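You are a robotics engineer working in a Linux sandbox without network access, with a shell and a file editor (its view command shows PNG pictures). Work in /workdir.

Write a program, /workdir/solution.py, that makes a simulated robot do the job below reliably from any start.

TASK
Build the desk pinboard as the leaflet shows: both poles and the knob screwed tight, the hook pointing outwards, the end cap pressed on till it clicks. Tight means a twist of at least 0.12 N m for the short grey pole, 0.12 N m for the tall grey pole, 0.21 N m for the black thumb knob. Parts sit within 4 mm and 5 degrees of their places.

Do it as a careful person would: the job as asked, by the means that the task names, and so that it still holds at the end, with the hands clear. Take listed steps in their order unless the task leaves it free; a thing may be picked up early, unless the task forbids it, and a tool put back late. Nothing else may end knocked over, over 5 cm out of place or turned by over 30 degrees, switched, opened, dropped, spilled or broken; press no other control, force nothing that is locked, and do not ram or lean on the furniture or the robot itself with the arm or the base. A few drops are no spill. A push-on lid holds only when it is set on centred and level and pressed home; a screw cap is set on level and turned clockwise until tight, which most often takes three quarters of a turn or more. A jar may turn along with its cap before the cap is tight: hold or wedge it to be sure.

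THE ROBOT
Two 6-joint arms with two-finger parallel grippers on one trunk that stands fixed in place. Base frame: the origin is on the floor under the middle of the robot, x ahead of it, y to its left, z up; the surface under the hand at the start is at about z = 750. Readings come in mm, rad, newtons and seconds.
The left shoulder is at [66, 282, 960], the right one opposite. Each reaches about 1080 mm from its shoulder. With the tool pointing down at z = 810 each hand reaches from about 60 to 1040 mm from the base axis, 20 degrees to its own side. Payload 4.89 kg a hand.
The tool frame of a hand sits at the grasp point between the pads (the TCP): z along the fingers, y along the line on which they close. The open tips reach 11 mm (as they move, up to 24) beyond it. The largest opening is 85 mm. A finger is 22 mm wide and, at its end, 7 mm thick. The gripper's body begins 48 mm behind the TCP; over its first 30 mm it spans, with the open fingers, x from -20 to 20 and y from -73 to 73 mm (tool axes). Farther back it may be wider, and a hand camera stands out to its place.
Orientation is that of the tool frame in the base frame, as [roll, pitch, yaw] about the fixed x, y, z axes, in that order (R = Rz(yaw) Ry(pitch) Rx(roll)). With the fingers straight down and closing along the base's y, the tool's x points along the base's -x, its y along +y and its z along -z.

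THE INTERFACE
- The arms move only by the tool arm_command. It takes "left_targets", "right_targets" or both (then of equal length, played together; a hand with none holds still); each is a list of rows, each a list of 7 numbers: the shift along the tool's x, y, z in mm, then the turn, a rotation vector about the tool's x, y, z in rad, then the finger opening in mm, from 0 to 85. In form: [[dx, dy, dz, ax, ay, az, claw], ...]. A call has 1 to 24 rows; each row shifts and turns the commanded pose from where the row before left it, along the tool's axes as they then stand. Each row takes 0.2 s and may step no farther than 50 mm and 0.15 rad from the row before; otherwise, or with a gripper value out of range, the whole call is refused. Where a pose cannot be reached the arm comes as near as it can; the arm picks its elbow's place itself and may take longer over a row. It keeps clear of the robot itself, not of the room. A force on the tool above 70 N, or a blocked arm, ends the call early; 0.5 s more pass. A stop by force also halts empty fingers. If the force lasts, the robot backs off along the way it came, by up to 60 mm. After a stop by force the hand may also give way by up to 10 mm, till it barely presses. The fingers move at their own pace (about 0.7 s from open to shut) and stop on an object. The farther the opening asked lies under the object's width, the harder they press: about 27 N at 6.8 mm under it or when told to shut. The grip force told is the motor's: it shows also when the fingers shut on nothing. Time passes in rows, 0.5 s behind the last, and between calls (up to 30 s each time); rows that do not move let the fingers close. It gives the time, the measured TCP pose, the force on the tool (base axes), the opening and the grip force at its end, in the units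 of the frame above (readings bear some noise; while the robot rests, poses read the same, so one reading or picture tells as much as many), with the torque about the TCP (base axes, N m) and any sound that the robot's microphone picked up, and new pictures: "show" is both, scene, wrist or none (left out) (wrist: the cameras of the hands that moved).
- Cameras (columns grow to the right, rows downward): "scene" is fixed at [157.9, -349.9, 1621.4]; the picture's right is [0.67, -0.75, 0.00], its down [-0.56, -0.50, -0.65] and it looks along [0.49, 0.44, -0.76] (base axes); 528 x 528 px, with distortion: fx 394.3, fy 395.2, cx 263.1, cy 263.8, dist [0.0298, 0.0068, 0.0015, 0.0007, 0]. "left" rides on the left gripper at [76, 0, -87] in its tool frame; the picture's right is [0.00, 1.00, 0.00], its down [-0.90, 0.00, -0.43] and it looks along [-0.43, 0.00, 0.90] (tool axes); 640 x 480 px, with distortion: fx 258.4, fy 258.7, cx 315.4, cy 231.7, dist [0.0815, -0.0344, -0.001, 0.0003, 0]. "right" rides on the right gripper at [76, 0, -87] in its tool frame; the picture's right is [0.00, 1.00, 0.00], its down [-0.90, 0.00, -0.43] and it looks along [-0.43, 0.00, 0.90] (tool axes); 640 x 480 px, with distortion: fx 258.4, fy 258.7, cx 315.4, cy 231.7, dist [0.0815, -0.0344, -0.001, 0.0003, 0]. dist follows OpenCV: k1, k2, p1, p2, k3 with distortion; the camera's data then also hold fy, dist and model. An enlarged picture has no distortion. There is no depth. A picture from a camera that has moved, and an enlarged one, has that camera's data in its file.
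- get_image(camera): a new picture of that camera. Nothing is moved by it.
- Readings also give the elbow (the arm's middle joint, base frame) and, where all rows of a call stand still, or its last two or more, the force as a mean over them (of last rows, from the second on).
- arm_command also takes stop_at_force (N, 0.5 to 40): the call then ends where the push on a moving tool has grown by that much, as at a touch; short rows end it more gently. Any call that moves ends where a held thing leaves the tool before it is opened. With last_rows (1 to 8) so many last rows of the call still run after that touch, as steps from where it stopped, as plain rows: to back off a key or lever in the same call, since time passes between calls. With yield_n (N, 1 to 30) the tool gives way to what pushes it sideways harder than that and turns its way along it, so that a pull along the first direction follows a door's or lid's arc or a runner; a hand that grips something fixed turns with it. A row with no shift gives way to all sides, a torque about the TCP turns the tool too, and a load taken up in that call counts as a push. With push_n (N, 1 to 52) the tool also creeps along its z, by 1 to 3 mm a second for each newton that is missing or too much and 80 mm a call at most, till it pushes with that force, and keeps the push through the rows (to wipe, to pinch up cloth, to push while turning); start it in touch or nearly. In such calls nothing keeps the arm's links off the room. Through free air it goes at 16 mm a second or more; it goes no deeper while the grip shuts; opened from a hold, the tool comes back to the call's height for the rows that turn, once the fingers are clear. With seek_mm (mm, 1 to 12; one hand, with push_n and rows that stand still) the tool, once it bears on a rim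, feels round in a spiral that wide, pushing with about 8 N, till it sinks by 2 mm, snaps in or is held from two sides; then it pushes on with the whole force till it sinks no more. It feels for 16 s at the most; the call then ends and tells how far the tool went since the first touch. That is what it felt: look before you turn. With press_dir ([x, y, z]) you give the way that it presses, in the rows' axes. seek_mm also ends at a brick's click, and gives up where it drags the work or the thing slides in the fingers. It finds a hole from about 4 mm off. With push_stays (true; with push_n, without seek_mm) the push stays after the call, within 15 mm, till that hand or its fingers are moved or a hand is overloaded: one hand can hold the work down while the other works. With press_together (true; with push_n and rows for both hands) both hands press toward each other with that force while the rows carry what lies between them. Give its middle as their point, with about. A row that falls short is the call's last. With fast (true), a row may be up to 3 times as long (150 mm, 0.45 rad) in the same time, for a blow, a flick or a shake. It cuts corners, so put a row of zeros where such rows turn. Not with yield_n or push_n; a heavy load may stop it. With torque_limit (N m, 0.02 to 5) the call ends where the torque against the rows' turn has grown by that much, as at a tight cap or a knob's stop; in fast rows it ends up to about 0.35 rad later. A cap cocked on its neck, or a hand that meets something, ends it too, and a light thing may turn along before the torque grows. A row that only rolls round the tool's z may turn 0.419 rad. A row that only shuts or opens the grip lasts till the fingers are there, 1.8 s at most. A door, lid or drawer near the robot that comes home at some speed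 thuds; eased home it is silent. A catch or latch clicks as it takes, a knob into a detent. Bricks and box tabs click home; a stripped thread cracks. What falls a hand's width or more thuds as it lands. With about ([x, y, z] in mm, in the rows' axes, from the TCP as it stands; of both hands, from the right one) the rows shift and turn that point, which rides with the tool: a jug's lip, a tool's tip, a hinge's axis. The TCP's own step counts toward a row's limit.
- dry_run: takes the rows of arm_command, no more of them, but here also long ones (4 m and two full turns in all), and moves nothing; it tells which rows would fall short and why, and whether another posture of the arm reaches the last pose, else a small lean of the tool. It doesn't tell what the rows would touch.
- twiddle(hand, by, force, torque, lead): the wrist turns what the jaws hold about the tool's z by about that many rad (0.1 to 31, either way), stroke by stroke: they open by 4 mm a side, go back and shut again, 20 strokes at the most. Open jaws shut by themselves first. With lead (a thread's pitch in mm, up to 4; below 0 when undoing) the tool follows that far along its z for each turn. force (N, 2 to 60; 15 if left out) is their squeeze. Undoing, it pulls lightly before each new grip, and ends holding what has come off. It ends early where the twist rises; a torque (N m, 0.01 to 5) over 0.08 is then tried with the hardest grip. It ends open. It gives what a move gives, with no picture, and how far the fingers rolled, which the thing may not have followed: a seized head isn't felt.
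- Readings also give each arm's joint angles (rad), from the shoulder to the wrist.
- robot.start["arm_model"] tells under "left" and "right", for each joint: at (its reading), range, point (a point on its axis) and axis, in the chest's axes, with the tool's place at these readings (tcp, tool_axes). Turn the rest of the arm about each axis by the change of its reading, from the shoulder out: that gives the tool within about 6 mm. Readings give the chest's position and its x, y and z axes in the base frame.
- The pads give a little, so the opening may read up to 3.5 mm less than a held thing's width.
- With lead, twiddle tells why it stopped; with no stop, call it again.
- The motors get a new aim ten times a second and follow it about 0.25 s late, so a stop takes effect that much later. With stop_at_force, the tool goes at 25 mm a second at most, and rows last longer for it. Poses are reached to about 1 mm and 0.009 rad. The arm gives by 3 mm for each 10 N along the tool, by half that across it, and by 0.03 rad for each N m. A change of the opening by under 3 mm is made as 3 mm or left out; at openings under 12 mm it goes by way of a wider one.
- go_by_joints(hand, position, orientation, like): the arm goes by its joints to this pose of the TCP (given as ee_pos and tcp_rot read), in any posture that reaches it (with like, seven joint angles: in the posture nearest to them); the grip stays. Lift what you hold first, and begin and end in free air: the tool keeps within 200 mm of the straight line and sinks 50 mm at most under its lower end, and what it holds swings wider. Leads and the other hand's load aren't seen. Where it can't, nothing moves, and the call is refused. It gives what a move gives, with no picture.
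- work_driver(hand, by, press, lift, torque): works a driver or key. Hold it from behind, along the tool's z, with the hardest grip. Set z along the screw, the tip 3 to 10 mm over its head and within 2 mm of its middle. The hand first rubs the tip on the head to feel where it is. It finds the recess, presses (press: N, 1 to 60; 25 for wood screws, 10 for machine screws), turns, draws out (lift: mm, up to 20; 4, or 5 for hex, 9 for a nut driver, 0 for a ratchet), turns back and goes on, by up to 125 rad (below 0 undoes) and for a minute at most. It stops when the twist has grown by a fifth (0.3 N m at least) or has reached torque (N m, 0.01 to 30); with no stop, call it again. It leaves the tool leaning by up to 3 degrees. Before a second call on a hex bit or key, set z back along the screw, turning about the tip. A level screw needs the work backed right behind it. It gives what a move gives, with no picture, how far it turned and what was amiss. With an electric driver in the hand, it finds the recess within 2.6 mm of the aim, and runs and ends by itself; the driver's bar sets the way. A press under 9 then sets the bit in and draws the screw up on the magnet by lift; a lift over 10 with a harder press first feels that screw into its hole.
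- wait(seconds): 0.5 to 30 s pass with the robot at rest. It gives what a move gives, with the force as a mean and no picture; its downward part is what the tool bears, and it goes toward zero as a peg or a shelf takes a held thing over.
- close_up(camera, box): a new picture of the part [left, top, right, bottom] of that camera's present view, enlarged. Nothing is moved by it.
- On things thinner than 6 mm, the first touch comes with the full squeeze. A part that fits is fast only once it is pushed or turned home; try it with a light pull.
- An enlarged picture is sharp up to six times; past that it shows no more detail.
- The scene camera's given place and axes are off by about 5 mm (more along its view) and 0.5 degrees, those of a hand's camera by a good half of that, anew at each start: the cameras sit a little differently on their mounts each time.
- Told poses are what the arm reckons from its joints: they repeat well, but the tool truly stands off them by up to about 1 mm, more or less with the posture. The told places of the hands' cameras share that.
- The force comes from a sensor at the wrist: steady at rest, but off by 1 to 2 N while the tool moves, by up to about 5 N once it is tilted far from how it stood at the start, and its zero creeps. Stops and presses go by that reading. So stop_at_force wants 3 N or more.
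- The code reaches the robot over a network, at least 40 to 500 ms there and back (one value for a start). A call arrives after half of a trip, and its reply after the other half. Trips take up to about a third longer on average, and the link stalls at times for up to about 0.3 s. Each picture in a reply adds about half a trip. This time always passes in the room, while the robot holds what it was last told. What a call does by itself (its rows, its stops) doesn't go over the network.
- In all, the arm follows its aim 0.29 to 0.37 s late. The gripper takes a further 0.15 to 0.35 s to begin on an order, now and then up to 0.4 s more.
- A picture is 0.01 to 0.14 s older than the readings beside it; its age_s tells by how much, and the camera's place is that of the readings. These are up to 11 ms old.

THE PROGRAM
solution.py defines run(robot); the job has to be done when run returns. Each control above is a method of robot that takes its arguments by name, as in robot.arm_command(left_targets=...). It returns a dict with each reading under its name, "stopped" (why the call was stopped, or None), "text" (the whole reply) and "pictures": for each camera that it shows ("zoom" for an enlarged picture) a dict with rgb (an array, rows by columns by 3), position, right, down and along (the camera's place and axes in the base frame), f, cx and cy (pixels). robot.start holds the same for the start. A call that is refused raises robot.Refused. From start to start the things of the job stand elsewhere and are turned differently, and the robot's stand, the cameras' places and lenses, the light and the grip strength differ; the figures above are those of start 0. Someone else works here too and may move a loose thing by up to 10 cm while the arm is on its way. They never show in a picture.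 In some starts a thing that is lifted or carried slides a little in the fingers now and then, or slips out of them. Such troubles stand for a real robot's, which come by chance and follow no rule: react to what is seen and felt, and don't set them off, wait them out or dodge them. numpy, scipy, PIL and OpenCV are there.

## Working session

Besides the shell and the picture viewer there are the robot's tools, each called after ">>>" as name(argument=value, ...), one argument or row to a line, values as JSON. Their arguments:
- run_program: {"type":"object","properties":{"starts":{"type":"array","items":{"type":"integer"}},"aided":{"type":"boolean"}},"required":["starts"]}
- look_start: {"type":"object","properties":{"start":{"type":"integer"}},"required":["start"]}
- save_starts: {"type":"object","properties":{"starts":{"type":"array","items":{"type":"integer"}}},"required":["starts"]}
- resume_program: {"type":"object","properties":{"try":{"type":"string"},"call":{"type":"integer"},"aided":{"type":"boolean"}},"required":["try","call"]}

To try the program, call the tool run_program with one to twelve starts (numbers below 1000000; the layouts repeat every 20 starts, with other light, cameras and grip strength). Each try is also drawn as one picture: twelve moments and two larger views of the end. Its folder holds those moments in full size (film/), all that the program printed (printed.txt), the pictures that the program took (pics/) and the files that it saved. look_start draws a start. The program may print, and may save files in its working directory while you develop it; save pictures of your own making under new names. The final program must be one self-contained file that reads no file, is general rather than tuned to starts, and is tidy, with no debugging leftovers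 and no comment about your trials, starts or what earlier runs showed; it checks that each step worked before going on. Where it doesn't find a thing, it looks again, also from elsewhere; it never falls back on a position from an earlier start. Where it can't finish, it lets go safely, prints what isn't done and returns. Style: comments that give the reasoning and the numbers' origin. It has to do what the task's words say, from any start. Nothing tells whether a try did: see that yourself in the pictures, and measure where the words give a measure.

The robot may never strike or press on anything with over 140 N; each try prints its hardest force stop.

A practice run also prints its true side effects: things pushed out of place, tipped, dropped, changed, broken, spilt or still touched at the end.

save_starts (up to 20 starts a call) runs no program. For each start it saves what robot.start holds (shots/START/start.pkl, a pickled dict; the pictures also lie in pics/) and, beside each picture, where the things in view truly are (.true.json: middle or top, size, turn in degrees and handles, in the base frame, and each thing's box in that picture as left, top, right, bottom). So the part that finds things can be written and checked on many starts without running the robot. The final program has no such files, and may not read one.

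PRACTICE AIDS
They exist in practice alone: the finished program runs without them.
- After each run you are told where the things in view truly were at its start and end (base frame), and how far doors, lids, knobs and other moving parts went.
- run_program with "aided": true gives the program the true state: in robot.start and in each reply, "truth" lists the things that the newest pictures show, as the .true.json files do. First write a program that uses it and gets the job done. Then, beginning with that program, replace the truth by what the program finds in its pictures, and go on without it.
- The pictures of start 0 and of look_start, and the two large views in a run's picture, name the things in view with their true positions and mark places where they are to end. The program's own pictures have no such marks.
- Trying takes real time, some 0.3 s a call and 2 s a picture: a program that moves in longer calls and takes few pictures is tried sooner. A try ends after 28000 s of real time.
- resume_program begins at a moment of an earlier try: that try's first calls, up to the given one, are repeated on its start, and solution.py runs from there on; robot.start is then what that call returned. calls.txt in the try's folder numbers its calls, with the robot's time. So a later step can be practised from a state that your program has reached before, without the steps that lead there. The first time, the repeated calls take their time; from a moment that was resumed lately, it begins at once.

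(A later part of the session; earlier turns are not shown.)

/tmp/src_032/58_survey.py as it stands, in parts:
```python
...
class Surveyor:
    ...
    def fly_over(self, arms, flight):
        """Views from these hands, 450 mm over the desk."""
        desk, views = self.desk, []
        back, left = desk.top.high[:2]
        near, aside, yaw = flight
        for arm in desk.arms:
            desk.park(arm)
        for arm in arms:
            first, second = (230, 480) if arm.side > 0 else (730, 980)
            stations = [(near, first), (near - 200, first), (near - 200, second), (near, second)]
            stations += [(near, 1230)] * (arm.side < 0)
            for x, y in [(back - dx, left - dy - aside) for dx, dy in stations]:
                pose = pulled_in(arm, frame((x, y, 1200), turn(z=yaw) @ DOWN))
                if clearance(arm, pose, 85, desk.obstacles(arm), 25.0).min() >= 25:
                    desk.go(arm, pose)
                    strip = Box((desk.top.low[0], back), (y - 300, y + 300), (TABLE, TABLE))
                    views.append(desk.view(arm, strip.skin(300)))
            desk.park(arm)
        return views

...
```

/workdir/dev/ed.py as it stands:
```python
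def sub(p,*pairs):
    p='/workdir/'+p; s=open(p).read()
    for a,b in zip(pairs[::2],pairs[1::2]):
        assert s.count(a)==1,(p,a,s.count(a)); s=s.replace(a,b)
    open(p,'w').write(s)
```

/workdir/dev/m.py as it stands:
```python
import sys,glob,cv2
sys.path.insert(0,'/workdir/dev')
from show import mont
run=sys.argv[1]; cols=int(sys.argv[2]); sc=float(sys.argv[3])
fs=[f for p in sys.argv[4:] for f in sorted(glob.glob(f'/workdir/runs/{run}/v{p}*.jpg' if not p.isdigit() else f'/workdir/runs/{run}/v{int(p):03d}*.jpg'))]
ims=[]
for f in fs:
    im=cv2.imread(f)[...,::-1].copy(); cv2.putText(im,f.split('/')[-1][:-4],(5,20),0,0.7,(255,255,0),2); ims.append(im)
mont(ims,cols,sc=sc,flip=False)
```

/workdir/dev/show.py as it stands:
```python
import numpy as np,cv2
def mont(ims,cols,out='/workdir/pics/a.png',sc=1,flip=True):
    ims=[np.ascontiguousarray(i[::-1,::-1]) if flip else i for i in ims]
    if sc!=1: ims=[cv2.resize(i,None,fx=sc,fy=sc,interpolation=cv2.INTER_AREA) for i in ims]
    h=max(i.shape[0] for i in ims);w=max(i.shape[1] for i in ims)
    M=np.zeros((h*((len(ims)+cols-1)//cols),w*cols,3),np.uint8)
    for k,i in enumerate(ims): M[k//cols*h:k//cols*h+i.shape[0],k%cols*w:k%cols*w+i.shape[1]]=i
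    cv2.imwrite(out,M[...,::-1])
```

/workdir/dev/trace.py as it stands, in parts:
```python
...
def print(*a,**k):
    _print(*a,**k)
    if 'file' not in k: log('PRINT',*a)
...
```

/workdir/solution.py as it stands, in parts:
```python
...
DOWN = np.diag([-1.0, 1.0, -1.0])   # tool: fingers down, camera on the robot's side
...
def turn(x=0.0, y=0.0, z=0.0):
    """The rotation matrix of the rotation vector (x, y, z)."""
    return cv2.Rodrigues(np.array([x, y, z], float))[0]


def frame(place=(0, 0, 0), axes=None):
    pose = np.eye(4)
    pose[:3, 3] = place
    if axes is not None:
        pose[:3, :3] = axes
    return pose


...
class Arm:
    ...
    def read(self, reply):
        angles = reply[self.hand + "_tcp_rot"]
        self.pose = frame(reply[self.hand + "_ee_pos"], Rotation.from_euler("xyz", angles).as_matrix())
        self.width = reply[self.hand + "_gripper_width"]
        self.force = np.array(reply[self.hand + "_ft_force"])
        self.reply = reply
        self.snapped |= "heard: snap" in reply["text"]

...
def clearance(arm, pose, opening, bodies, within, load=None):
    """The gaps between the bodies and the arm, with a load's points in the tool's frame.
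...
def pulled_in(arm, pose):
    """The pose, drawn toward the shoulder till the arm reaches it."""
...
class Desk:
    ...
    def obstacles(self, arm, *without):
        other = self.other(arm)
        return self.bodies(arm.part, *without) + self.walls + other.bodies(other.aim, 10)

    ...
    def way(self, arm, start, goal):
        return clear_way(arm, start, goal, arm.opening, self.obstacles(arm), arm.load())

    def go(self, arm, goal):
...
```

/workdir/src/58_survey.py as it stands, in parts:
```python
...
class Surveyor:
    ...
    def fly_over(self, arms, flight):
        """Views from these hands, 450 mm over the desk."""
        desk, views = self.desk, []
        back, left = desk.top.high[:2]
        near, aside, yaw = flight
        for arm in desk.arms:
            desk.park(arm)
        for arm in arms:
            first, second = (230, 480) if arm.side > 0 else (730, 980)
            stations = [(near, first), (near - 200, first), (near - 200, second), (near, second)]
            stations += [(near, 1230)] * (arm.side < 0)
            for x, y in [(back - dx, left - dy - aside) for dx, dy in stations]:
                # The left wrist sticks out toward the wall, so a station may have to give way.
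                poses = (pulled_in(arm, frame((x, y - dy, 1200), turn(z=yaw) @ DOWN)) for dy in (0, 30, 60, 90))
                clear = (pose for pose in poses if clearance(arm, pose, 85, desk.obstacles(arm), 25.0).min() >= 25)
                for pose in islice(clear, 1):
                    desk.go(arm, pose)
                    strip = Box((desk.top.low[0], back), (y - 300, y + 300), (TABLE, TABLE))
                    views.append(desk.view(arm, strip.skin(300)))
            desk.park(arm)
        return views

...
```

```bash
cd /workdir; cat > /tmp/e6.py <<'EOF'
from ed import sub
sub('src/58_survey.py','''                # The left wrist sticks out toward the wall, so a station may have to give way.
                poses = (pulled_in(arm, frame((x, y - dy, 1200), turn(z=yaw) @ DOWN)) for dy in (0, 30, 60, 90))
                clear = (pose for pose in poses if clearance(arm, pose, 85, desk.obstacles(arm), 25.0).min() >= 25)
                for pose in islice(clear, 1):
                    desk.go(arm, pose)
''','''                pose = pulled_in(arm, frame((x, y, 1200), turn(z=yaw) @ DOWN))
                if clearance(arm, pose, 85, desk.obstacles(arm), 25.0).min() >= 25:
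                    desk.go(arm, pose)
''')
EOF
PYTHONPATH=dev python /tmp/e6.py; ./build.sh dev/trace.py dev/drop.py; cat > dev/undef.py <<'EOF'
# crude check for undefined global names
import ast,sys,builtins,symtable
src=open(sys.argv[1]).read(); top=symtable.symtable(src,'s','exec'); G={s.get_name() for s in top.get_symbols() if s.is_assigned() or s.is_imported() or s.is_namespace()}|set(dir(builtins)); used=set()
def walk(t):
    for s in t.get_symbols():
        if s.is_global() and s.is_referenced():
            used.add(s.get_name())
            if s.get_name() not in G: print('undefined',s.get_name(),'in',t.get_name())
    for c in t.get_children(): walk(c)
walk(top); used|={s.get_name() for s in top.get_symbols() if s.is_referenced()}
print('unused',G-used-set(dir(builtins)))
tree=ast.parse(src); attrs={n.attr for n in ast.walk(tree) if isinstance(n,ast.Attribute)}
print('unused methods',[f.name for c in ast.walk(tree) if isinstance(c,ast.ClassDef) for f in c.body if isinstance(f,ast.FunctionDef) and f.name not in attrs and f.name[0]!='_'])
print('long lines',[i+1 for i,l in enumerate(src.split('\n')) if len(l)>120][:20])
EOF
python dev/undef.py solution.py
```

```text
unused {'wrap', 'run', 'traceback', 'DUMP'}
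unused methods []
long lines [1420, 1450, 1647, 2335, 2340, 2343, 2345, 2347, 2361, 2374, 2378, 2385, 2392, 2393, 2399, 2400, 2402, 2405, 2413, 2417]
```

>>> run_program(
  starts=[60,61,62,63,64,65],
)

```text
start 60: the program crashed; ended at 901 s after 332 calls; force stops 0; side effects: none; picture: runs/034_start60/film.png
truly, at the start (base frame, mm): pinboard base middle [666.0, -25.0, 765.0], turned -89.0 degrees; pen ledge middle [519.0, 93.0, 760.0], turned -87.0 degrees; pink felt panel middle [776.0, 353.0, 816.0], turned -89.0 degrees; headset hook middle [889.0, 271.0, 761.0], turned 86.0 degrees; purple spacer middle [492.0, -196.0, 772.0], turned 110.0 degrees; small maple shelf middle [565.0, 354.0, 761.0], turned -70.0 degrees; teal pen cup middle [641.0, 504.0, 781.0], turned -143.0 degrees; short grey pole middle [654.0, -265.0, 828.0], turned -85.0 degrees; tall grey pole middle [660.0, -328.0, 857.0], turned -85.0 degrees; cream end cap middle [561.0, -156.0, 760.0], turned -77.0 degrees; black thumb knob middle [505.0, -131.0, 760.0], turned 168.0 degrees; pinboard leaflet middle [817.0, -101.0, 895.0], turned -92.0 degrees; pole block middle [657.0, -297.0, 768.0], turned -85.0 degrees; panel rest middle [776.0, 353.0, 764.0], turned -89.0 degrees; yellow card pack middle [700.0, -485.0, 760.0], turned -6.0 degrees; board wiper middle [560.0, -485.0, 760.0], turned 4.0 degrees
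truly, at the end (base frame, mm): pinboard base middle [666.0, -25.0, 765.0], turned -89.0 degrees; pen ledge middle [663.0, -25.0, 774.0], turned -89.0 degrees; pink felt panel middle [689.0, -24.0, 828.0], turned 91.0 degrees; headset hook middle [889.0, 271.0, 761.0], turned 86.0 degrees; purple spacer middle [492.0, -196.0, 772.0], turned 110.0 degrees; small maple shelf middle [565.0, 354.0, 761.0], turned -70.0 degrees; teal pen cup middle [641.0, 504.0, 781.0], turned -143.0 degrees; short grey pole middle [686.0, 111.0, 840.0], turned -15.0 degrees; tall grey pole middle [692.0, -159.0, 869.0], turned -70.0 degrees; cream end cap middle [561.0, -156.0, 760.0], turned -77.0 degrees; black thumb knob middle [505.0, -131.0, 760.0], turned 168.0 degrees
truly, parts that move: brown kit box lid flap turns from 90 (shut) to 0 (open) degrees: 0 at the start, 0 to 0 on the way, 0 at the end; brown kit box lid turns from 90 (shut) to 0 (open) degrees: 0 at the start, 0 to 0 on the way, 0 at the end
Setback: the panel is not felt at its place
Traceback (most recent call last):
  File "solution.py", line 2318, in run
    job.build()
    ~~~~~~~~~^^
  File "solution.py", line 2352, in g
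    t=time.process_time(); r=f(self,*a,**k)
                             ~^^^^^^^^^^^^^
  File "solution.py", line 2299, in build
    self.persist(self.fit_on, part)
    ~~~~~~~~~~~~^^^^^^^^^^^^^^^^^^^
  File "solution.py", line 2281, in persist
    self.recover()
    ~~~~~~~~~~~~^^
  File "solution.py", line 2258, in recover
    self.surveyor.survey([self.base] + [part for part in at_rest if part.astray or part is self.to_do()[0]])
    ~~~~~~~~~~~~~~~~~~~~^^^^^^^^^^^^^^^^^^^^^^^^^^^^^^^^^^^^^^^^^^^^^^^^^^^^^^^^^^^^^^^^^^^^^^^^^^^^^^^^^^^^
  File "solution.py", line 1588, in survey
    traced = [part for part in doubtful if self.examine(part, survey.leads(part))]
                                           ~~~~~~~~~~~~^^^^^^^^^^^^^^^^^^^^^^^^^^
  File "solution.py", line 2352, in g
    t=time.process_time(); r=f(self,*a,**k)
                             ~^^^^^^^^^^^^^
  File "solution.py", line 1598, in examine
    for part.pose in leads:
                     ^^^^^
  File "solution.py", line 1516, in leads
    leads = [part.pose] * on_board + [self.search(part, [part])] + self.scan.leads(part) + [desk.goal(part)]
            ~~~~~~~~~~~~^~~~~~~~~~
TypeError: can't multiply sequence by non-int of type 'numpy.bool'

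start 61: the program ran to its end; ended at 2402 s after 821 calls; force stops 0; side effects: none; picture: runs/034_start61/film.png
truly, at the start (base frame, mm): pinboard base middle [550.0, 163.0, 765.0], turned -92.0 degrees; pen ledge middle [433.0, 171.0, 760.0], turned -89.0 degrees; pink felt panel middle [557.0, 499.0, 816.0], turned -95.0 degrees; headset hook middle [453.0, 614.0, 761.0], turned 72.0 degrees; purple spacer middle [644.0, 120.0, 772.0], turned 165.0 degrees; small maple shelf middle [407.0, 452.0, 761.0], turned -50.0 degrees; teal pen cup middle [722.0, 462.0, 781.0], turned -172.0 degrees; short grey pole middle [517.0, -201.0, 828.0], turned -70.0 degrees; tall grey pole middle [539.0, -261.0, 857.0], turned -70.0 degrees; cream end cap middle [562.0, -44.0, 760.0], turned 51.0 degrees; black thumb knob middle [547.0, -110.0, 760.0], turned 5.0 degrees; pinboard leaflet middle [759.0, 40.0, 895.0], turned -90.0 degrees; panel rest middle [557.0, 499.0, 764.0], turned -95.0 degrees; pole block middle [528.0, -231.0, 768.0], turned -70.0 degrees; yellow card pack middle [600.0, -385.0, 760.0], turned -6.0 degrees; board wiper middle [460.0, -385.0, 760.0], turned 4.0 degrees
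truly, at the end (base frame, mm): pinboard base middle [550.0, 163.0, 765.0], turned -92.0 degrees; pen ledge middle [548.0, 163.0, 774.0], turned -92.0 degrees; pink felt panel middle [573.0, 163.0, 828.0], turned 88.0 degrees; headset hook middle [578.0, 321.0, 898.0], turned -91.0 degrees; purple spacer middle [569.0, 28.0, 910.0], turned 153.0 degrees; small maple shelf middle [569.0, 28.0, 944.0], turned -99.0 degrees; teal pen cup middle [535.0, 252.0, 799.0], turned 158.0 degrees; short grey pole middle [577.0, 298.0, 840.0], turned -37.0 degrees; tall grey pole middle [569.0, 28.0, 869.0], turned -71.0 degrees; cream end cap middle [577.0, 298.0, 914.0], turned -114.0 degrees; black thumb knob middle [569.0, 28.0, 966.0], turned -6.0 degrees; board wiper middle [460.0, -385.0, 760.0], turned 4.0 degrees
truly, parts that move: brown kit box lid turns from 90 (shut) to 0 (open) degrees: 0 at the start, 0 to 0 on the way, 0 at the end; brown kit box lid flap turns from 90 (shut) to 0 (open) degrees: 0 at the start, 0 to 0 on the way, 0 at the end; brown kit box left lid wing turns from 90 (shut) to 0 (open) degrees: 0 at the start, 0 to 0 on the way, 0 at the end
Setback: the tall pole has slipped out of its grip
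Setback: the end cap has slipped out of its grip
Setback: the end cap has slipped out of its grip
Setback: the shelf has slipped out of its grip
The pinboard is built.

start 62: the program ran to its end; ended at 1212 s after 482 calls; force stops 0; side effects: none; picture: runs/034_start62/film.png
truly, at the start (base frame, mm): pinboard base middle [570.0, 43.0, 765.0], turned -90.0 degrees; pen ledge middle [408.0, 71.0, 760.0], turned -90.0 degrees; pink felt panel middle [699.0, 357.0, 816.0], turned -93.0 degrees; headset hook middle [611.0, 403.0, 761.0], turned -129.0 degrees; purple spacer middle [721.0, -380.0, 772.0], turned -80.0 degrees; small maple shelf middle [453.0, 311.0, 761.0], turned 16.0 degrees; teal pen cup middle [588.0, 490.0, 781.0], turned -78.0 degrees; short grey pole middle [558.0, -287.0, 828.0], turned -97.0 degrees; tall grey pole middle [550.0, -351.0, 857.0], turned -97.0 degrees; cream end cap middle [574.0, -160.0, 760.0], turned -55.0 degrees; black thumb knob middle [489.0, -167.0, 760.0], turned 169.0 degrees; pinboard leaflet middle [739.0, -115.0, 895.0], turned -90.0 degrees; pole block middle [554.0, -319.0, 768.0], turned -97.0 degrees; yellow card pack middle [600.0, -485.0, 760.0], turned -6.0 degrees; board wiper middle [460.0, -485.0, 760.0], turned 4.0 degrees; panel rest middle [699.0, 357.0, 764.0], turned -93.0 degrees
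truly, at the end (base frame, mm): pinboard base middle [571.0, 43.0, 765.0], turned -90.0 degrees; pen ledge middle [568.0, 44.0, 774.0], turned -90.0 degrees; pink felt panel middle [593.0, 43.0, 828.0], turned 90.0 degrees; headset hook middle [611.0, 403.0, 761.0], turned -129.0 degrees; purple spacer middle [721.0, -380.0, 772.0], turned -79.0 degrees; small maple shelf middle [453.0, 311.0, 761.0], turned 16.0 degrees; teal pen cup middle [588.0, 490.0, 781.0], turned -78.0 degrees; short grey pole middle [594.0, 178.0, 840.0], turned -19.0 degrees; tall grey pole middle [594.0, -92.0, 869.0], turned -88.0 degrees; cream end cap middle [574.0, -160.0, 760.0], turned -55.0 degrees; black thumb knob middle [489.0, -167.0, 760.0], turned 169.0 degrees
truly, parts that move: brown kit box lid flap turns from 90 (shut) to 0 (open) degrees: 0 at the start, 0 to 0 on the way, 0 at the end; brown kit box lid turns from 90 (shut) to 0 (open) degrees: 0 at the start, 0 to 0 on the way, 0 at the end
Setback: the short pole has slipped out of its grip
Setback: the spacer cannot be brought there as it is held
Setback: the spacer cannot be brought there as it is held
Setback: the spacer cannot be brought there as it is held
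Setback: the spacer cannot be brought there as it is held
Setback: the spacer cannot be brought there as it is held
Setback: the spacer cannot be brought there as it is held
Giving up, as it failed six times. Not done: spacer, hook, end cap, shelf, knob, cup

start 63: the program crashed; ended at 1037 s after 380 calls; force stops 0; side effects: none; picture: runs/034_start63/film.png
truly, at the start (base frame, mm): pinboard base middle [689.0, -26.0, 765.0], turned -80.0 degrees; pen ledge middle [530.0, -54.0, 760.0], turned -84.0 degrees; pink felt panel middle [748.0, 347.0, 816.0], turned -100.0 degrees; headset hook middle [549.0, 497.0, 761.0], turned -86.0 degrees; purple spacer middle [548.0, -284.0, 772.0], turned -7.0 degrees; small maple shelf middle [573.0, 361.0, 761.0], turned 63.0 degrees; teal pen cup middle [872.0, 237.0, 781.0], turned 176.0 degrees; short grey pole middle [685.0, -263.0, 828.0], turned -90.0 degrees; tall grey pole middle [685.0, -327.0, 857.0], turned -90.0 degrees; cream end cap middle [577.0, -332.0, 760.0], turned -85.0 degrees; black thumb knob middle [756.0, -368.0, 760.0], turned 64.0 degrees; yellow card pack middle [700.0, -485.0, 760.0], turned -6.0 degrees; panel rest middle [748.0, 347.0, 764.0], turned -100.0 degrees; pole block middle [685.0, -295.0, 768.0], turned -90.0 degrees; board wiper middle [560.0, -485.0, 760.0], turned 4.0 degrees; brown kit box lid flap middle [640.0, -582.0, 751.0], turned to 0.0 degrees (shut 90.0, open 0.0)
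truly, at the end (base frame, mm): pinboard base middle [690.0, -26.0, 765.0], turned -80.0 degrees; pen ledge middle [688.0, -27.0, 774.0], turned -80.0 degrees; pink felt panel middle [713.0, -22.0, 828.0], turned 100.0 degrees; headset hook middle [549.0, 497.0, 761.0], turned -86.0 degrees; purple spacer middle [548.0, -284.0, 772.0], turned -7.0 degrees; small maple shelf middle [573.0, 361.0, 761.0], turned 63.0 degrees; teal pen cup middle [872.0, 237.0, 781.0], turned 176.0 degrees; short grey pole middle [689.0, 111.0, 840.0], turned -113.0 degrees; tall grey pole middle [736.0, -155.0, 869.0], turned -92.0 degrees; cream end cap middle [577.0, -332.0, 760.0], turned -85.0 degrees; black thumb knob middle [756.0, -368.0, 760.0], turned 64.0 degrees
truly, parts that move: brown kit box lid flap turns from 90 (shut) to 0 (open) degrees: 0 at the start, 0 to 0 on the way, 0 at the end; brown kit box lid turns from 90 (shut) to 0 (open) degrees: 0 at the start, 0 to 0 on the way, 0 at the end
Setback: a ring of the panel does not go over its pole
Setback: the panel is not felt at its place
Traceback (most recent call last):
  File "solution.py", line 2318, in run
    job.build()
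    ~~~~~~~~~^^
  File "solution.py", line 2352, in g
    t=time.process_time(); r=f(self,*a,**k)
                             ~^^^^^^^^^^^^^
  File "solution.py", line 2299, in build
    self.persist(self.fit_on, part)
    ~~~~~~~~~~~~^^^^^^^^^^^^^^^^^^^
  File "solution.py", line 2281, in persist
    self.recover()
    ~~~~~~~~~~~~^^
  File "solution.py", line 2258, in recover
    self.surveyor.survey([self.base] + [part for part in at_rest if part.astray or part is self.to_do()[0]])
    ~~~~~~~~~~~~~~~~~~~~^^^^^^^^^^^^^^^^^^^^^^^^^^^^^^^^^^^^^^^^^^^^^^^^^^^^^^^^^^^^^^^^^^^^^^^^^^^^^^^^^^^^
  File "solution.py", line 1588, in survey
    traced = [part for part in doubtful if self.examine(part, survey.leads(part))]
                                           ~~~~~~~~~~~~^^^^^^^^^^^^^^^^^^^^^^^^^^
  File "solution.py", line 2352, in g
    t=time.process_time(); r=f(self,*a,**k)
                             ~^^^^^^^^^^^^^
  File "solution.py", line 1598, in examine
    for part.pose in leads:
                     ^^^^^
  File "solution.py", line 1516, in leads
    leads = [part.pose] * on_board + [self.search(part, [part])] + self.scan.leads(part) + [desk.goal(part)]
            ~~~~~~~~~~~~^~~~~~~~~~
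TypeError: can't multiply sequence by non-int of type 'numpy.bool'

start 64: the program crashed; ended at 1270 s after 454 calls; force stops 0; side effects: none; picture: runs/034_start64/film.png
truly, at the start (base frame, mm): pinboard base middle [766.0, 142.0, 765.0], turned -87.0 degrees; pen ledge middle [623.0, 181.0, 760.0], turned 96.0 degrees; pink felt panel middle [932.0, 429.0, 816.0], turned -96.0 degrees; headset hook middle [668.0, 553.0, 761.0], turned 7.0 degrees; purple spacer middle [636.0, -39.0, 772.0], turned -50.0 degrees; small maple shelf middle [671.0, 423.0, 761.0], turned -81.0 degrees; teal pen cup middle [787.0, 543.0, 781.0], turned 108.0 degrees; short grey pole middle [789.0, -104.0, 828.0], turned -75.0 degrees; tall grey pole middle [806.0, -166.0, 857.0], turned -75.0 degrees; cream end cap middle [708.0, -155.0, 760.0], turned 85.0 degrees; black thumb knob middle [727.0, -274.0, 760.0], turned 68.0 degrees; pole block middle [798.0, -135.0, 768.0], turned -75.0 degrees; board wiper middle [660.0, -385.0, 760.0], turned 4.0 degrees
truly, at the end (base frame, mm): pinboard base middle [766.0, 142.0, 765.0], turned -87.0 degrees; pen ledge middle [764.0, 141.0, 774.0], turned -87.0 degrees; pink felt panel middle [790.0, 143.0, 828.0], turned 93.0 degrees; headset hook middle [668.0, 553.0, 761.0], turned 7.0 degrees; purple spacer middle [636.0, -39.0, 772.0], turned -50.0 degrees; small maple shelf middle [671.0, 423.0, 761.0], turned -81.0 degrees; teal pen cup middle [787.0, 543.0, 781.0], turned 108.0 degrees; short grey pole middle [782.0, 278.0, 840.0], turned 27.0 degrees; tall grey pole middle [797.0, 8.0, 869.0], turned -84.0 degrees; cream end cap middle [708.0, -155.0, 760.0], turned 85.0 degrees; black thumb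 knob middle [727.0, -274.0, 760.0], turned 68.0 degrees
truly, parts that move: brown kit box lid flap turns from 90 (shut) to 0 (open) degrees: 0 at the start, 0 to 0 on the way, 0 at the end
Setback: the short pole has slipped out of its grip
Setback: the panel is not felt at its place
Traceback (most recent call last):
  File "solution.py", line 2318, in run
    job.build()
    ~~~~~~~~~^^
  File "solution.py", line 2352, in g
    t=time.process_time(); r=f(self,*a,**k)
                             ~^^^^^^^^^^^^^
  File "solution.py", line 2299, in build
    self.persist(self.fit_on, part)
    ~~~~~~~~~~~~^^^^^^^^^^^^^^^^^^^
  File "solution.py", line 2281, in persist
    self.recover()
    ~~~~~~~~~~~~^^
  File "solution.py", line 2258, in recover
    self.surveyor.survey([self.base] + [part for part in at_rest if part.astray or part is self.to_do()[0]])
    ~~~~~~~~~~~~~~~~~~~~^^^^^^^^^^^^^^^^^^^^^^^^^^^^^^^^^^^^^^^^^^^^^^^^^^^^^^^^^^^^^^^^^^^^^^^^^^^^^^^^^^^^
  File "solution.py", line 1588, in survey
    traced = [part for part in doubtful if self.examine(part, survey.leads(part))]
                                           ~~~~~~~~~~~~^^^^^^^^^^^^^^^^^^^^^^^^^^
  File "solution.py", line 2352, in g
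    t=time.process_time(); r=f(self,*a,**k)
                             ~^^^^^^^^^^^^^
  File "solution.py", line 1598, in examine
    for part.pose in leads:
                     ^^^^^
  File "solution.py", line 1516, in leads
    leads = [part.pose] * on_board + [self.search(part, [part])] + self.scan.leads(part) + [desk.goal(part)]
            ~~~~~~~~~~~~^~~~~~~~~~
TypeError: can't multiply sequence by non-int of type 'numpy.bool'

start 65: the program did not end by itself; ended at 556 s after 202 calls; force stops 0; side effects: none; picture: runs/034_start65/film.png
truly, at the start (base frame, mm): pinboard base middle [648.0, 74.0, 765.0], turned -90.0 degrees; pen ledge middle [529.0, 60.0, 760.0], turned -87.0 degrees; pink felt panel middle [828.0, 332.0, 816.0], turned -95.0 degrees; headset hook middle [690.0, 345.0, 761.0], turned -104.0 degrees; purple spacer middle [737.0, -130.0, 772.0], turned 174.0 degrees; small maple shelf middle [537.0, 348.0, 761.0], turned -10.0 degrees; teal pen cup middle [550.0, 510.0, 781.0], turned 102.0 degrees; short grey pole middle [679.0, -260.0, 828.0], turned -77.0 degrees; tall grey pole middle [693.0, -323.0, 857.0], turned -77.0 degrees; cream end cap middle [550.0, -348.0, 760.0], turned -154.0 degrees; black thumb knob middle [570.0, -160.0, 760.0], turned -142.0 degrees; pole block middle [686.0, -291.0, 768.0], turned -77.0 degrees; pinboard leaflet middle [845.0, -133.0, 895.0], turned -91.0 degrees
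truly, at the end (base frame, mm): pinboard base middle [648.0, 74.0, 765.0], turned -90.0 degrees; pen ledge middle [646.0, 75.0, 774.0], turned -90.0 degrees; pink felt panel middle [828.0, 332.0, 816.0], turned -95.0 degrees; headset hook middle [690.0, 345.0, 761.0], turned -104.0 degrees; purple spacer middle [737.0, -130.0, 772.0], turned 174.0 degrees; small maple shelf middle [537.0, 348.0, 761.0], turned -10.0 degrees; teal pen cup middle [550.0, 510.0, 781.0], turned 102.0 degrees; short grey pole middle [679.0, -260.0, 828.0], turned -77.0 degrees; tall grey pole middle [693.0, -323.0, 857.0], turned -77.0 degrees; cream end cap middle [550.0, -348.0, 760.0], turned -154.0 degrees; black thumb knob middle [570.0, -160.0, 760.0], turned -142.0 degrees
Setback: the ledge has slipped out of its grip
```

```bash
cd /workdir; cat dev/lg.sh; tail -25 runs/034_start65/log.txt | cut -c1-220; tail -5 runs/034_start65/calls.txt | cut -c1-200; ls runs/034_start65 | head -5; tail -12 runs/034_start60/log.txt | cut -c1-220
```

```text
#!/bin/sh
# lg.sh run [from-pattern [to-pattern]]
sed -n "/${2:-.}/,/${3:-NEVER}/p" /workdir/runs/$1/log.txt | sed -e 's/  */ /g; s/\[ /[/g; s/ \]/]/g; s/STOP stopped in row \([0-9]*\).*force on the tool changed.*/STOP\1/; s/{.stop_at_force.: /{/' | cut -c1-${W:-230}
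  fit v87 ledge_exact_board sup 0.83 n1603 shift [ 0.  0. -0.] r[ 0. -0.  0.]
  fit v90 ledge_rough_board sup 0.75 n980 shift [ 4.1 -5.8  2.8] r[-0.  -0.   0.1]
  fit v90 ledge_exact_board sup 0.77 n950 shift [ 0.  -0.1  0. ] r[ 0. -0. -0.]
    guesses 0.56/514/z-0 0.53/442/z1 0.40/-12/z-11 0.23/-586/z-2 0.40/-9/z1 0.48/274/z-4 0.30/-351/z-5 0.39/-31/z-5 0.23/-556/z-9
  fit v93 ledge_sight_part sup 0.56 n3300 shift [ 1.6 -0.1  0.1] r[-0.1 -0.1 -0.1]
  SIGHT ledge [-1.4 -0.3 72.2] r[ 0.3 -0.3 -0.1]
  fit v99 ledge_rough_board sup 0.74 n982 shift [ 4.  -5.2  2.7] r[-0.  -0.   0.1]
  fit v99 ledge_exact_board sup 0.75 n954 shift [ 0.  -0.1  0. ] r[ 0. -0.  0.]
  fit v102 ledge_rough_board sup 0.84 n1603 shift [1.3 1.4 0. ] r[ 0.  -0.1  0.3]
  fit v102 ledge_exact_board sup 0.84 n1603 shift [ 0.  0. -0.] r[0. 0. 0.]
    guesses 0.56/531/z0 0.56/523/z0 0.39/-25/z-10 0.21/-634/z-1 0.39/-35/z-1 0.49/308/z-4 0.43/99/z-2 0.39/-27/z-5 0.24/-563/z-10
  fit v105 ledge_sight_part sup 0.56 n3322 shift [-0.3  0.3 -0.3] r[-0.1  0.1  0. ]
  SIGHT ledge [-0.3 -0.5 72.3] r[ 0.4 -0.3 -0.1]
  fit v111 ledge_rough_board sup 0.84 n1603 shift [ 1.3  1.4 -0. ] r[ 0.  -0.1  0.4]
  fit v111 ledge_exact_board sup 0.84 n1603 shift [ 0.  0. -0.] r[ 0. -0.  0.]
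  fit v114 ledge_rough_board sup 0.75 n968 shift [ 4.  -5.7  2.9] r[ 0.  -0.   0.1]
  fit v114 ledge_exact_board sup 0.76 n940 shift [ 0.  -0.2  0.1] r[ 0. -0. -0.]
    guesses 0.54/470/z-0 0.53/437/z-0 0.24/-556/z-14 0.18/-677/z4 0.46/193/z-4 0.37/-103/z-6 0.47/244/z-3 0.40/-9/z-7 0.37/-118/z-7
  fit v117 ledge_sight_part sup 0.54 n3323 shift [ 0.2 -0.2  0.4] r[ 0.1 -0.1 -0. ]
  SIGHT ledge [-0.5 -0.6 71.7] r[-0.2 -0.1 -0.1]
    w [-0.57 -0.59 71.74] F[-0.2  0.3 -1.8] T[-0.04  0.   -0.01]
    [left n23 {'stop_at_force': 6} miss31.5] t507 p[632.9  73.9 839.4] F[-0.1 -0.3 -1. ] T[ 0.04 -0.01  0.01] w35.7 rel [-0.4 -0.5 48.4] r[-0.2 -0.1 -0.1] STOP stopped in row 10 (left hand): the held thing left the tool;
PRINT Setback: the ledge has slipped out of its grip
    w [-0.47 -0.49 71.94] F[ 1.   0.  -1.3] T[ 0.    0.15 -0.04]
SURVEY v123 9s missing: ['ledge'] 
198 549.4 s arm_command
199 549.8 s close_up
200 552.5 s arm_command
201 552.8 s close_up
202 556.2 s arm_command
calls.txt
f021_ledge_sight_part.pkl
f045_ledge_sight_part.pkl
f057_ledge_sight_part.pkl
f069_ledge_sight_part.pkl
  fit v129 panel_exact_board sup 0.70 n234 shift [-0.4  0.2 -1.4] r[ 0.  -0.  -0.1]
  fit v130 panel_rings_part sup 0.80 n112 shift [-0.2  0.2 -0.7] r[0.  0.1 0. ]
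  RINGS h76 shift[ 0.   -1.21] [-0.22  0.17 -0.7 ] [-0.22  0.01 -0.39] 0.80 w12.4
  fit v131 panel_rough_board sup 0.70 n509 shift [-1.4 -3.2  1.1] r[-0.   0.2  0.6]
  fit v131 panel_exact_board sup 0.67 n177 shift [ 0.7  0.4 -0.5] r[-0.  -0.   0.1]
  fit v132 panel_rings_part sup 0.83 n125 shift [ 0.1 -0.2 -1.4] r[ 0.1 -0.2  0.1]
  RINGS h38 shift[ 0.   -1.21] [ 0.09 -0.21 -1.42] [ 0.09 -0.73 -2.57] 0.83 w12.8
    [left n18 {'stop_at_force': 6} miss4.8] t830 p[688.6   8.4 886.4] F[ 0.4  0.2 -1.4] T[0.02 0.05 0.05] w11.5  STOP stopped in row 18 (left hand): the force on the tool changed by as much as was asked; the commanded po
    [shut] t851 p[ 401.6 -371.1 1199.6] F[ 0.9 -1.2 -1. ] T[0.12 0.13 0.09] w0.0   
PRINT Setback: the panel is not felt at its place
SURVEY v133 7s missing: ['panel'] 
FINISH t886 cpu171
```

```bash
cd /workdir; grep -n "=====\|PRINT\|choose\|PLAN\|DROP\|SLIDE\|MADE\|EXAM\|SURVEY\|reloc\|STAND\|put down\|guesses" runs/034_start62/log.txt | cut -c1-230 | head -60
```

```text
1:PLAN drop {np.str_('knob'), np.str_('short pole'), np.str_('cup')} slide {np.str_('spacer')}
3:SURVEY v1 4s missing: [] 
5:SURVEY v5 34s missing: [] 
7:===== ledge t126
8:  choose ledge: left w48 grip [  0. -39.  27.] lean 0 roll 1.04 at [432.  71. 750.] (1.1s)
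16:    guesses 0.70/886/z0 0.65/719/z1 0.33/-208/z-4
31:===== short pole t210
32:  choose short pole: right w16 grip [  0.   0. 139.] lean 0 roll -0.67 at [ 557. -286.  756.] (0.6s)
35:  DROP short pole at row 23
36:  DROPPED at [591. 179. 945.]
37:PRINT Setback: the short pole has slipped out of its grip
39:SURVEY v40 8s missing: ['short pole'] 
42:  MADE short pole lead [655. 157. 759.] t91 -> [655. 156. 759.] t90 sup 0.86 ev 515 rival 464 mouth [0.47, -0.13] sunk False (4s)
43:EXAMINED short pole True [638.4  85.4 759.1] r[-59.9  74.4  58.6] astray True
44:===== short pole t294
45:STAND UP short pole stand054
46:  choose short pole: left w16 grip [-20.  -0.  81.] lean 100 roll -1.60 at [638.  85. 759.] (9.4s)
50:put down [495.5 132.7 768. ] r[ 104.   38. -104.]
53:  MADE short pole lead [440.  86. 758.] t90 -> [439.  88. 759.] t90 sup 0.80 ev 428 rival 381 mouth [0.83, 0.0] sunk False (4s)
54:EXAMINED short pole True [495.1 134.1 759.3] r[ 104.1   37.8 -104.3] astray True
55:relocate short pole 54 True 31s
56:  choose short pole: left w16 grip [-20.  -0.  90.] lean 50 roll 1.67 at [495. 134. 759.] (3.3s)
64:    guesses 0.75/190/z-1 0.57/93/z-18 0.58/96/z-25
74:    guesses 0.76/194/z-0 0.76/193/z-0 0.59/100/z-24
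97:===== tall pole t632
98:  choose tall pole: right w16 grip [  0.   0. 182.] lean 0 roll -0.02 at [ 549. -350.  756.] (0.4s)
106:    guesses 0.94/230/z1 0.73/169/z-16 0.71/164/z-19
129:===== panel t875
130:  choose panel: left w12 grip [-32.   0. 114.] lean 10 roll -1.52 at [698. 357. 756.] (2.0s)
138:    guesses 0.84/518/z-0 0.84/525/z-0 0.54/174/z-5
145:    guesses 0.76/427/z0 0.76/427/z0 0.50/118/z-4
178:===== spacer t1040
179:  choose spacer: right w24 grip [-2.  0. 45.] lean 10 roll -1.19 at [ 720. -380.  750.] (4.3s)
182:  FAKE SLIDE 19
183:PRINT Setback: the spacer cannot be brought there as it is held
185:SURVEY v144 7s missing: ['spacer', 'leaflet', 'wiper', 'cards'] short pole [591.3 179.6 768.2] r[  0.4  -0.1 -90. ]
186:===== spacer t1091
187:PRINT Setback: the spacer cannot be brought there as it is held
189:SURVEY v148 6s missing: ['spacer', 'leaflet', 'wiper', 'cards'] short pole [591.6 179.7 768.2] r[  0.4  -0.1 -90. ]
190:===== spacer t1113
191:PRINT Setback: the spacer cannot be brought there as it is held
193:SURVEY v152 6s missing: ['spacer', 'leaflet', 'wiper', 'cards'] short pole [591.4 179.5 768.2] r[  0.4  -0.1 -90. ]
194:===== spacer t1135
195:PRINT Setback: the spacer cannot be brought there as it is held
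197:SURVEY v156 7s missing: ['spacer', 'leaflet', 'wiper', 'cards'] short pole [591.4 179.7 768.2] r[  0.4  -0.1 -90. ]
198:===== spacer t1158
199:PRINT Setback: the spacer cannot be brought there as it is held
201:SURVEY v160 7s missing: ['spacer', 'leaflet', 'wiper', 'cards'] short pole [591.3 179.5 768.2] r[  0.4  -0.1 -90. ]
202:===== spacer t1182
203:PRINT Setback: the spacer cannot be brought there as it is held
204:PRINT Giving up, as it failed six times. Not done: spacer, hook, end cap, shelf, knob, cup
207:put down [ 720.5 -379.   759.5] r[ 0.   0.  56.7]
```

```bash
cd /workdir; diff dev/src_032/70_build.py src/70_build.py | grep -n -A8 -B8 "fingertips\|feel_down(26" | head -60; grep -n -A14 "def fingertips_on" dev/src_032/70_build.py; for r in runs/034_start6[0-4] runs/032_start*; do echo $r; grep -A1 "\[shut\] .* w0.0" $r/log.txt | head -2 | cut -c1-170; done; grep -n "84[5-9]\.\|85[0-9]\.\|86[0-9]\." runs/034_start60/calls.txt | head -20
```

```text
261:    def fingertips_on(self, part):
262-        """Touch the middle of a part's top with shut fingers."""
263-        hold = Hold(0, 0, part.hull.high[2], 0, 0)
264-        grips = [(2 * abs(lean), grip_pose(hold._replace(heading=side), lean))
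265-                 for lean in LEANS[:7] for side in ((0,) if part.round else (math.pi / 2, 0))]
266-        arm, _, _ = self.come_over(part, grips, 0)
267-        arm.touching = True
268-        arm.lift(20 - HOVER)
269-        if not arm.feel_down(26 + part.proud, 2):
270-            raise Setback(f"the {part.name} is not felt at its place")
271-        return arm
272-
273-    def click(self, part):
274-        """Press the cap harder and harder till it is heard to snap home."""
275-        arm = self.fingertips_on(part)
runs/034_start60
    [shut] t851 p[ 401.6 -371.1 1199.6] F[ 0.9 -1.2 -1. ] T[0.12 0.13 0.09] w0.0   
PRINT Setback: the panel is not felt at its place
runs/034_start61
    [shut] t1079 p[ 399.8  369.5 1201. ] F[-0.6  0.4  0. ] T[-0.07 -0.06 -0.01] w0.0   
    [left n14 {'stop_at_force': 6} miss4.0] t1088 p[574.8 163.  909.8] F[-0.3  0.2  1.6] T[0.04 0.01 0.  ] w0.0  STOP stopped in row 14 (left hand): the force on the tool
runs/034_start62
    [shut] t1006 p[ 400.6  370.2 1201.2] F[ 1.1 -1.4 -0.8] T[ 0.12  0.16 -0.03] w0.0   
    [left n14 {'stop_at_force': 6} miss5.4] t1013 p[593.5  44.8 910.9] F[1.7 0.1 0.3] T[-0.02  0.3   0.01] w0.0  STOP stopped in row 13 (left hand): the force on the tool
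runs/034_start63
    [shut] t984 p[ 397.2 -369.2 1198. ] F[ 0.1 -1.5  0.2] T[0.14 0.04 0.04] w0.0   
PRINT Setback: the panel is not felt at its place
runs/034_start64
    [shut] t1211 p[ 400.2  370.8 1198.8] F[ 2.8  1.9 -0.7] T[-0.18  0.36 -0.23] w0.0   
PRINT Setback: the panel is not felt at its place
runs/032_start0
    [shut] t832 p[ 397.8 -369.5 1198. ] F[-0.2  0.3  0.6] T[-0.04  0.01 -0.06] w0.0   
    [right n14 {'stop_at_force': 6} miss2.7] t842 p[692.5 -25.1 910. ] F[0.1 0.  2. ] T[ 0.04 -0.01 -0.01] w0.0  STOP stopped in row 14 (right hand): the force on the too
runs/032_start10
    [shut] t804 p[ 399.2  369.  1201. ] F[ 0.  -1.4 -1.3] T[ 0.06 -0.06  0.01] w0.0   
    [left n14 {'stop_at_force': 6} miss4.8] t813 p[634.6  69.7 910.5] F[-0.7 -0.1  0.7] T[ 0.06 -0.08  0.  ] w0.0  STOP stopped in row 14 (left hand): the force on the to
runs/032_start12
    [shut] t1006 p[ 400.4  369.9 1200.1] F[-0.1  1.3  0.6] T[-0.15 -0.01 -0.03] w0.0   
    [left n14 {'stop_at_force': 6} miss5.3] t1016 p[741.8  28.4 911.1] F[-0.5  0.3  1.7] T[-0.05 -0.03  0.03] w0.0  STOP stopped in row 14 (left hand): the force on the t
runs/032_start4
    [shut] t1259 p[ 399.5  368.4 1202.8] F[ 0.3  0.2 -1. ] T[-0.04 -0.01 -0.01] w0.0   
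    [left n14 {'stop_at_force': 6} miss7.9] t1269 p[788.9 144.  911.3] F[0.2 0.4 2.2] T[-0.02  0.06  0.02] w0.0  STOP stopped in row 13 (left hand): the force on the tool
runs/032_start5
    [shut] t860 p[ 397.8  368.  1199.1] F[ 1.3 -2.2  1.3] T[0.34 0.2  0.03] w0.0   
    [left n14 {'stop_at_force': 6} miss5.8] t869 p[673.7  77.  912.2] F[-0.3  0.3  0.3] T[-0.03 -0.04  0.01] w0.0  STOP stopped in row 13 (left hand): the force on the to
runs/032_start7
    [shut] t1567 p[ 398.5  368.3 1200.1] F[-1.3 -1.2  0.5] T[ 0.14 -0.13  0.11] w0.0   
    [left n14 {'stop_at_force': 6} miss3.3] t1577 p[794.2  56.6 909.6] F[-0.4  0.7  1.6] T[-0.08  0.   -0.02] w0.0  STOP stopped in row 14 (left hand): the force on the t
302:302 848.4 s arm_command
303:303 851.0 s arm_command
304:304 855.1 s arm_command
305:305 856.7 s arm_command
306:306 860.2 s arm_command
307:307 861.3 s wait
308:308 862.4 s wait
309:309 863.9 s arm_command
310:310 865.5 s arm_command
311:311 869.6 s arm_command
```

```bash
cd /workdir; W=220 sh dev/lg.sh 034_start65 | grep -v "rough\|exact" | head -70; ls runs/034_start65/*.jpg | tail -30 | xargs -n1 basename | tr '\n' ' '; cat runs/034_start65/printed.txt | tail
```

```text
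PLAN drop {np.str_('spacer'), np.str_('shelf'), np.str_('knob')} slide {np.str_('cup')}
desk [452. -958. 750.] [928. 578. 750.]
SURVEY v1 3s missing: [] 
cal [-1.8 0.8 3.4] r[0.1 0. 0.] [-1. 0.7 0.6] r[0.2 0.1 0.1]
SURVEY v5 39s missing: [] 
hemmed [] 24s
===== ledge t145
 choose ledge: left w48 grip [0. -39. 27.] lean 0 roll 1.09 at [555. 61. 750.] (1.0s)
 fit v14 ledge_loose_part sup 0.88 n506 shift [0.1 -0.8 -0.] r[-0. -0. -0.2]
 [shut] t159 p[516.7 58.7 777.6] F[1. 0. -1.1] T[0.03 0.14 -0.01] w48.1 
 lookouts right [-258. -149. 170.] [59. -220. 132.] (0.9s)
 guesses 0.53/412/z1 0.52/387/z1 0.15/-1048/z-24 0.19/-756/z-3 0.39/-18/z-4 0.38/-80/z-8 0.41/31/z-4 0.39/-35/z-4 0.20/-640/z-7
 fit v21 ledge_sight_part sup 0.53 n3266 shift [-0.2 -2.1 -1.2] r[0.4 -0.1 -0.3]
 SIGHT ledge [-0.9 -3.1 72.8] r[-0.5 -0.3 0.5]
 guesses 0.56/512/z0 0.53/439/z0 0.24/-566/z-15 0.25/-431/z15 0.40/10/z-3 0.37/-91/z-7 0.40/4/z-1 0.42/76/z-5 0.38/-71/z-7
 fit v33 ledge_sight_part sup 0.56 n3302 shift [0.4 -0.3 0.] r[-0.1 0.1 0.1]
 SIGHT ledge [0.3 -0.3 72.2] r[0.3 0.1 -0.1]
 w [0.26 -0.34 72.27] F[-0.1 -0.8 -1.5] T[0.12 0. -0.01]
 w [0.31 0.21 16.25] F[-0.5 0.2 0.8] T[0.38 -0.07 -0.05]
 guesses 0.53/434/z0 0.48/281/z-0 0.38/-85/z-11 0.20/-704/z-4 0.41/19/z-4 0.39/-49/z-5 0.48/272/z-3 0.42/70/z-5 0.34/-186/z-8
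 fit v45 ledge_sight_part sup 0.53 n3316 shift [0. -0.2 -0.1] r[-0.2 -0.1 -0.1]
 SIGHT ledge [0.1 -0.1 72.] r[0.5 -0. -0.]
 guesses 0.55/495/z-1 0.55/491/z-1 0.39/-37/z-12 0.18/-694/z4 0.41/31/z-4 0.41/33/z-6 0.44/114/z1 0.40/2/z-6 0.25/-496/z-9
 fit v57 ledge_sight_part sup 0.55 n3324 shift [-0. 0.2 0.6] r[0.1 0.2 0.1]
 SIGHT ledge [0.6 0.7 71.5] r[-0. 0.3 -0.1]
 w [0.08 -0.04 71.86] F[-0.2 0.1 -2.1] T[-0.01 -0.01 -0.02]
 w [0.04 0.34 16.07] F[0.3 -0.4 -0.2] T[0.14 0.05 -0.07]
 w [0.01 0.37 15.31] F[0.5 -0.4 1.2] T[0.27 0.02 -0.06]
 guesses 0.55/478/z0 0.47/236/z0 0.37/-88/z-8 0.20/-726/z-4 0.41/33/z-3 0.43/105/z-4 0.48/266/z-3 0.37/-96/z-5 0.25/-493/z-9
 fit v69 ledge_sight_part sup 0.55 n3287 shift [-0.2 -0. -0.4] r[-0. 0. 0.]
 SIGHT ledge [-0.1 0.2 72.2] r[-0. 0.4 -0.2]
 w [-0.22 0.24 72.16] F[0.7 -0.3 -2.8] T[0.05 0.11 0.]
 w [0.94 1.29 17.98] F[-1. 0.6 4.4] T[-0.18 -0.1 0.01]
 guesses 0.55/499/z-0 0.55/505/z-0 0.39/-23/z-9 0.19/-671/z5 0.40/-1/z-5 0.38/-72/z-8 0.35/-154/z-5 0.41/26/z-6 0.26/-478/z-10
 fit v81 ledge_sight_part sup 0.55 n3304 shift [-1.3 0.1 -14.] r[0.1 0. 0.]
 SIGHT ledge [1.5 0.5 71.9] r[-0. 0.4 -0.2]
 guesses 0.56/514/z-0 0.53/442/z1 0.40/-12/z-11 0.23/-586/z-2 0.40/-9/z1 0.48/274/z-4 0.30/-351/z-5 0.39/-31/z-5 0.23/-556/z-9
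 fit v93 ledge_sight_part sup 0.56 n3300 shift [1.6 -0.1 0.1] r[-0.1 -0.1 -0.1]
 SIGHT ledge [-1.4 -0.3 72.2] r[0.3 -0.3 -0.1]
 guesses 0.56/531/z0 0.56/523/z0 0.39/-25/z-10 0.21/-634/z-1 0.39/-35/z-1 0.49/308/z-4 0.43/99/z-2 0.39/-27/z-5 0.24/-563/z-10
 fit v105 ledge_sight_part sup 0.56 n3322 shift [-0.3 0.3 -0.3] r[-0.1 0.1 0.]
 SIGHT ledge [-0.3 -0.5 72.3] r[0.4 -0.3 -0.1]
 guesses 0.54/470/z-0 0.53/437/z-0 0.24/-556/z-14 0.18/-677/z4 0.46/193/z-4 0.37/-103/z-6 0.47/244/z-3 0.40/-9/z-7 0.37/-118/z-7
 fit v117 ledge_sight_part sup 0.54 n3323 shift [0.2 -0.2 0.4] r[0.1 -0.1 -0.]
 SIGHT ledge [-0.5 -0.6 71.7] r[-0.2 -0.1 -0.1]
 w [-0.57 -0.59 71.74] F[-0.2 0.3 -1.8] T[-0.04 0. -0.01]
 [left n23 {6} miss31.5] t507 p[632.9 73.9 839.4] F[-0.1 -0.3 -1.] T[0.04 -0.01 0.01] w35.7 rel [-0.4 -0.5 48.4] r[-0.2 -0.1 -0.1] STOP stopped in row 10 (left hand): the held thing left the tool; the commanded pose is n
PRINT Setback: the ledge has slipped out of its grip
 w [-0.47 -0.49 71.94] F[1. 0. -1.3] T[0. 0.15 -0.04]
SURVEY v123 9s missing: ['ledge'] 
v102_ledge_exact_board.jpg v103_ledge_exact_board.jpg v104_ledge_exact_board.jpg v105_ledge_sight_part.jpg v106_ledge_sight_part.jpg v107_ledge_sight_part.jpg v108_ledge_sight_part.jpg v109_ledge_sight_part.jpg v110_ledge_sight_part.jpg v111_ledge_exact_board.jpg v112_ledge_exact_board.jpg v113_ledge_exact_board.jpg v114_ledge_exact_board.jpg v115_ledge_exact_board.jpg v116_ledge_exact_board.jpg v117_ledge_sight_part.jpg v118_ledge_sight_part.jpg v119_ledge_sight_part.jpg v120_ledge_sight_part.jpg v121_ledge_sight_part.jpg v122_ledge_sight_part.jpg v123_survey.jpg v124_survey.jpg v125_survey.jpg v126_survey.jpg v127_survey.jpg v128_survey.jpg v129_survey.jpg v130_survey.jpg v131_survey.jpg Setback: the ledge has slipped out of its grip
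```

```bash
cd /workdir; python dev/m.py 034_start65 3 0.8 33 34 35 36 37 38; grep "v2[7-9]\|v3[0-3]" runs/034_start65/log.txt
```

```text
  fit v27 ledge_rough_board sup 0.76 n956 shift [ 4.  -5.8  2.8] r[ 0.  -0.   0.1]
  fit v27 ledge_exact_board sup 0.77 n928 shift [ 0.  -0.2  0.1] r[ 0. -0. -0.]
  fit v30 ledge_rough_board sup 0.83 n1605 shift [1.1 1.5 0. ] r[ 0.  -0.1  0.3]
  fit v30 ledge_exact_board sup 0.82 n1605 shift [ 0.  0. -0.] r[ 0. -0.  0.]
  fit v33 ledge_sight_part sup 0.56 n3302 shift [ 0.4 -0.3  0. ] r[-0.1  0.1  0.1]
```

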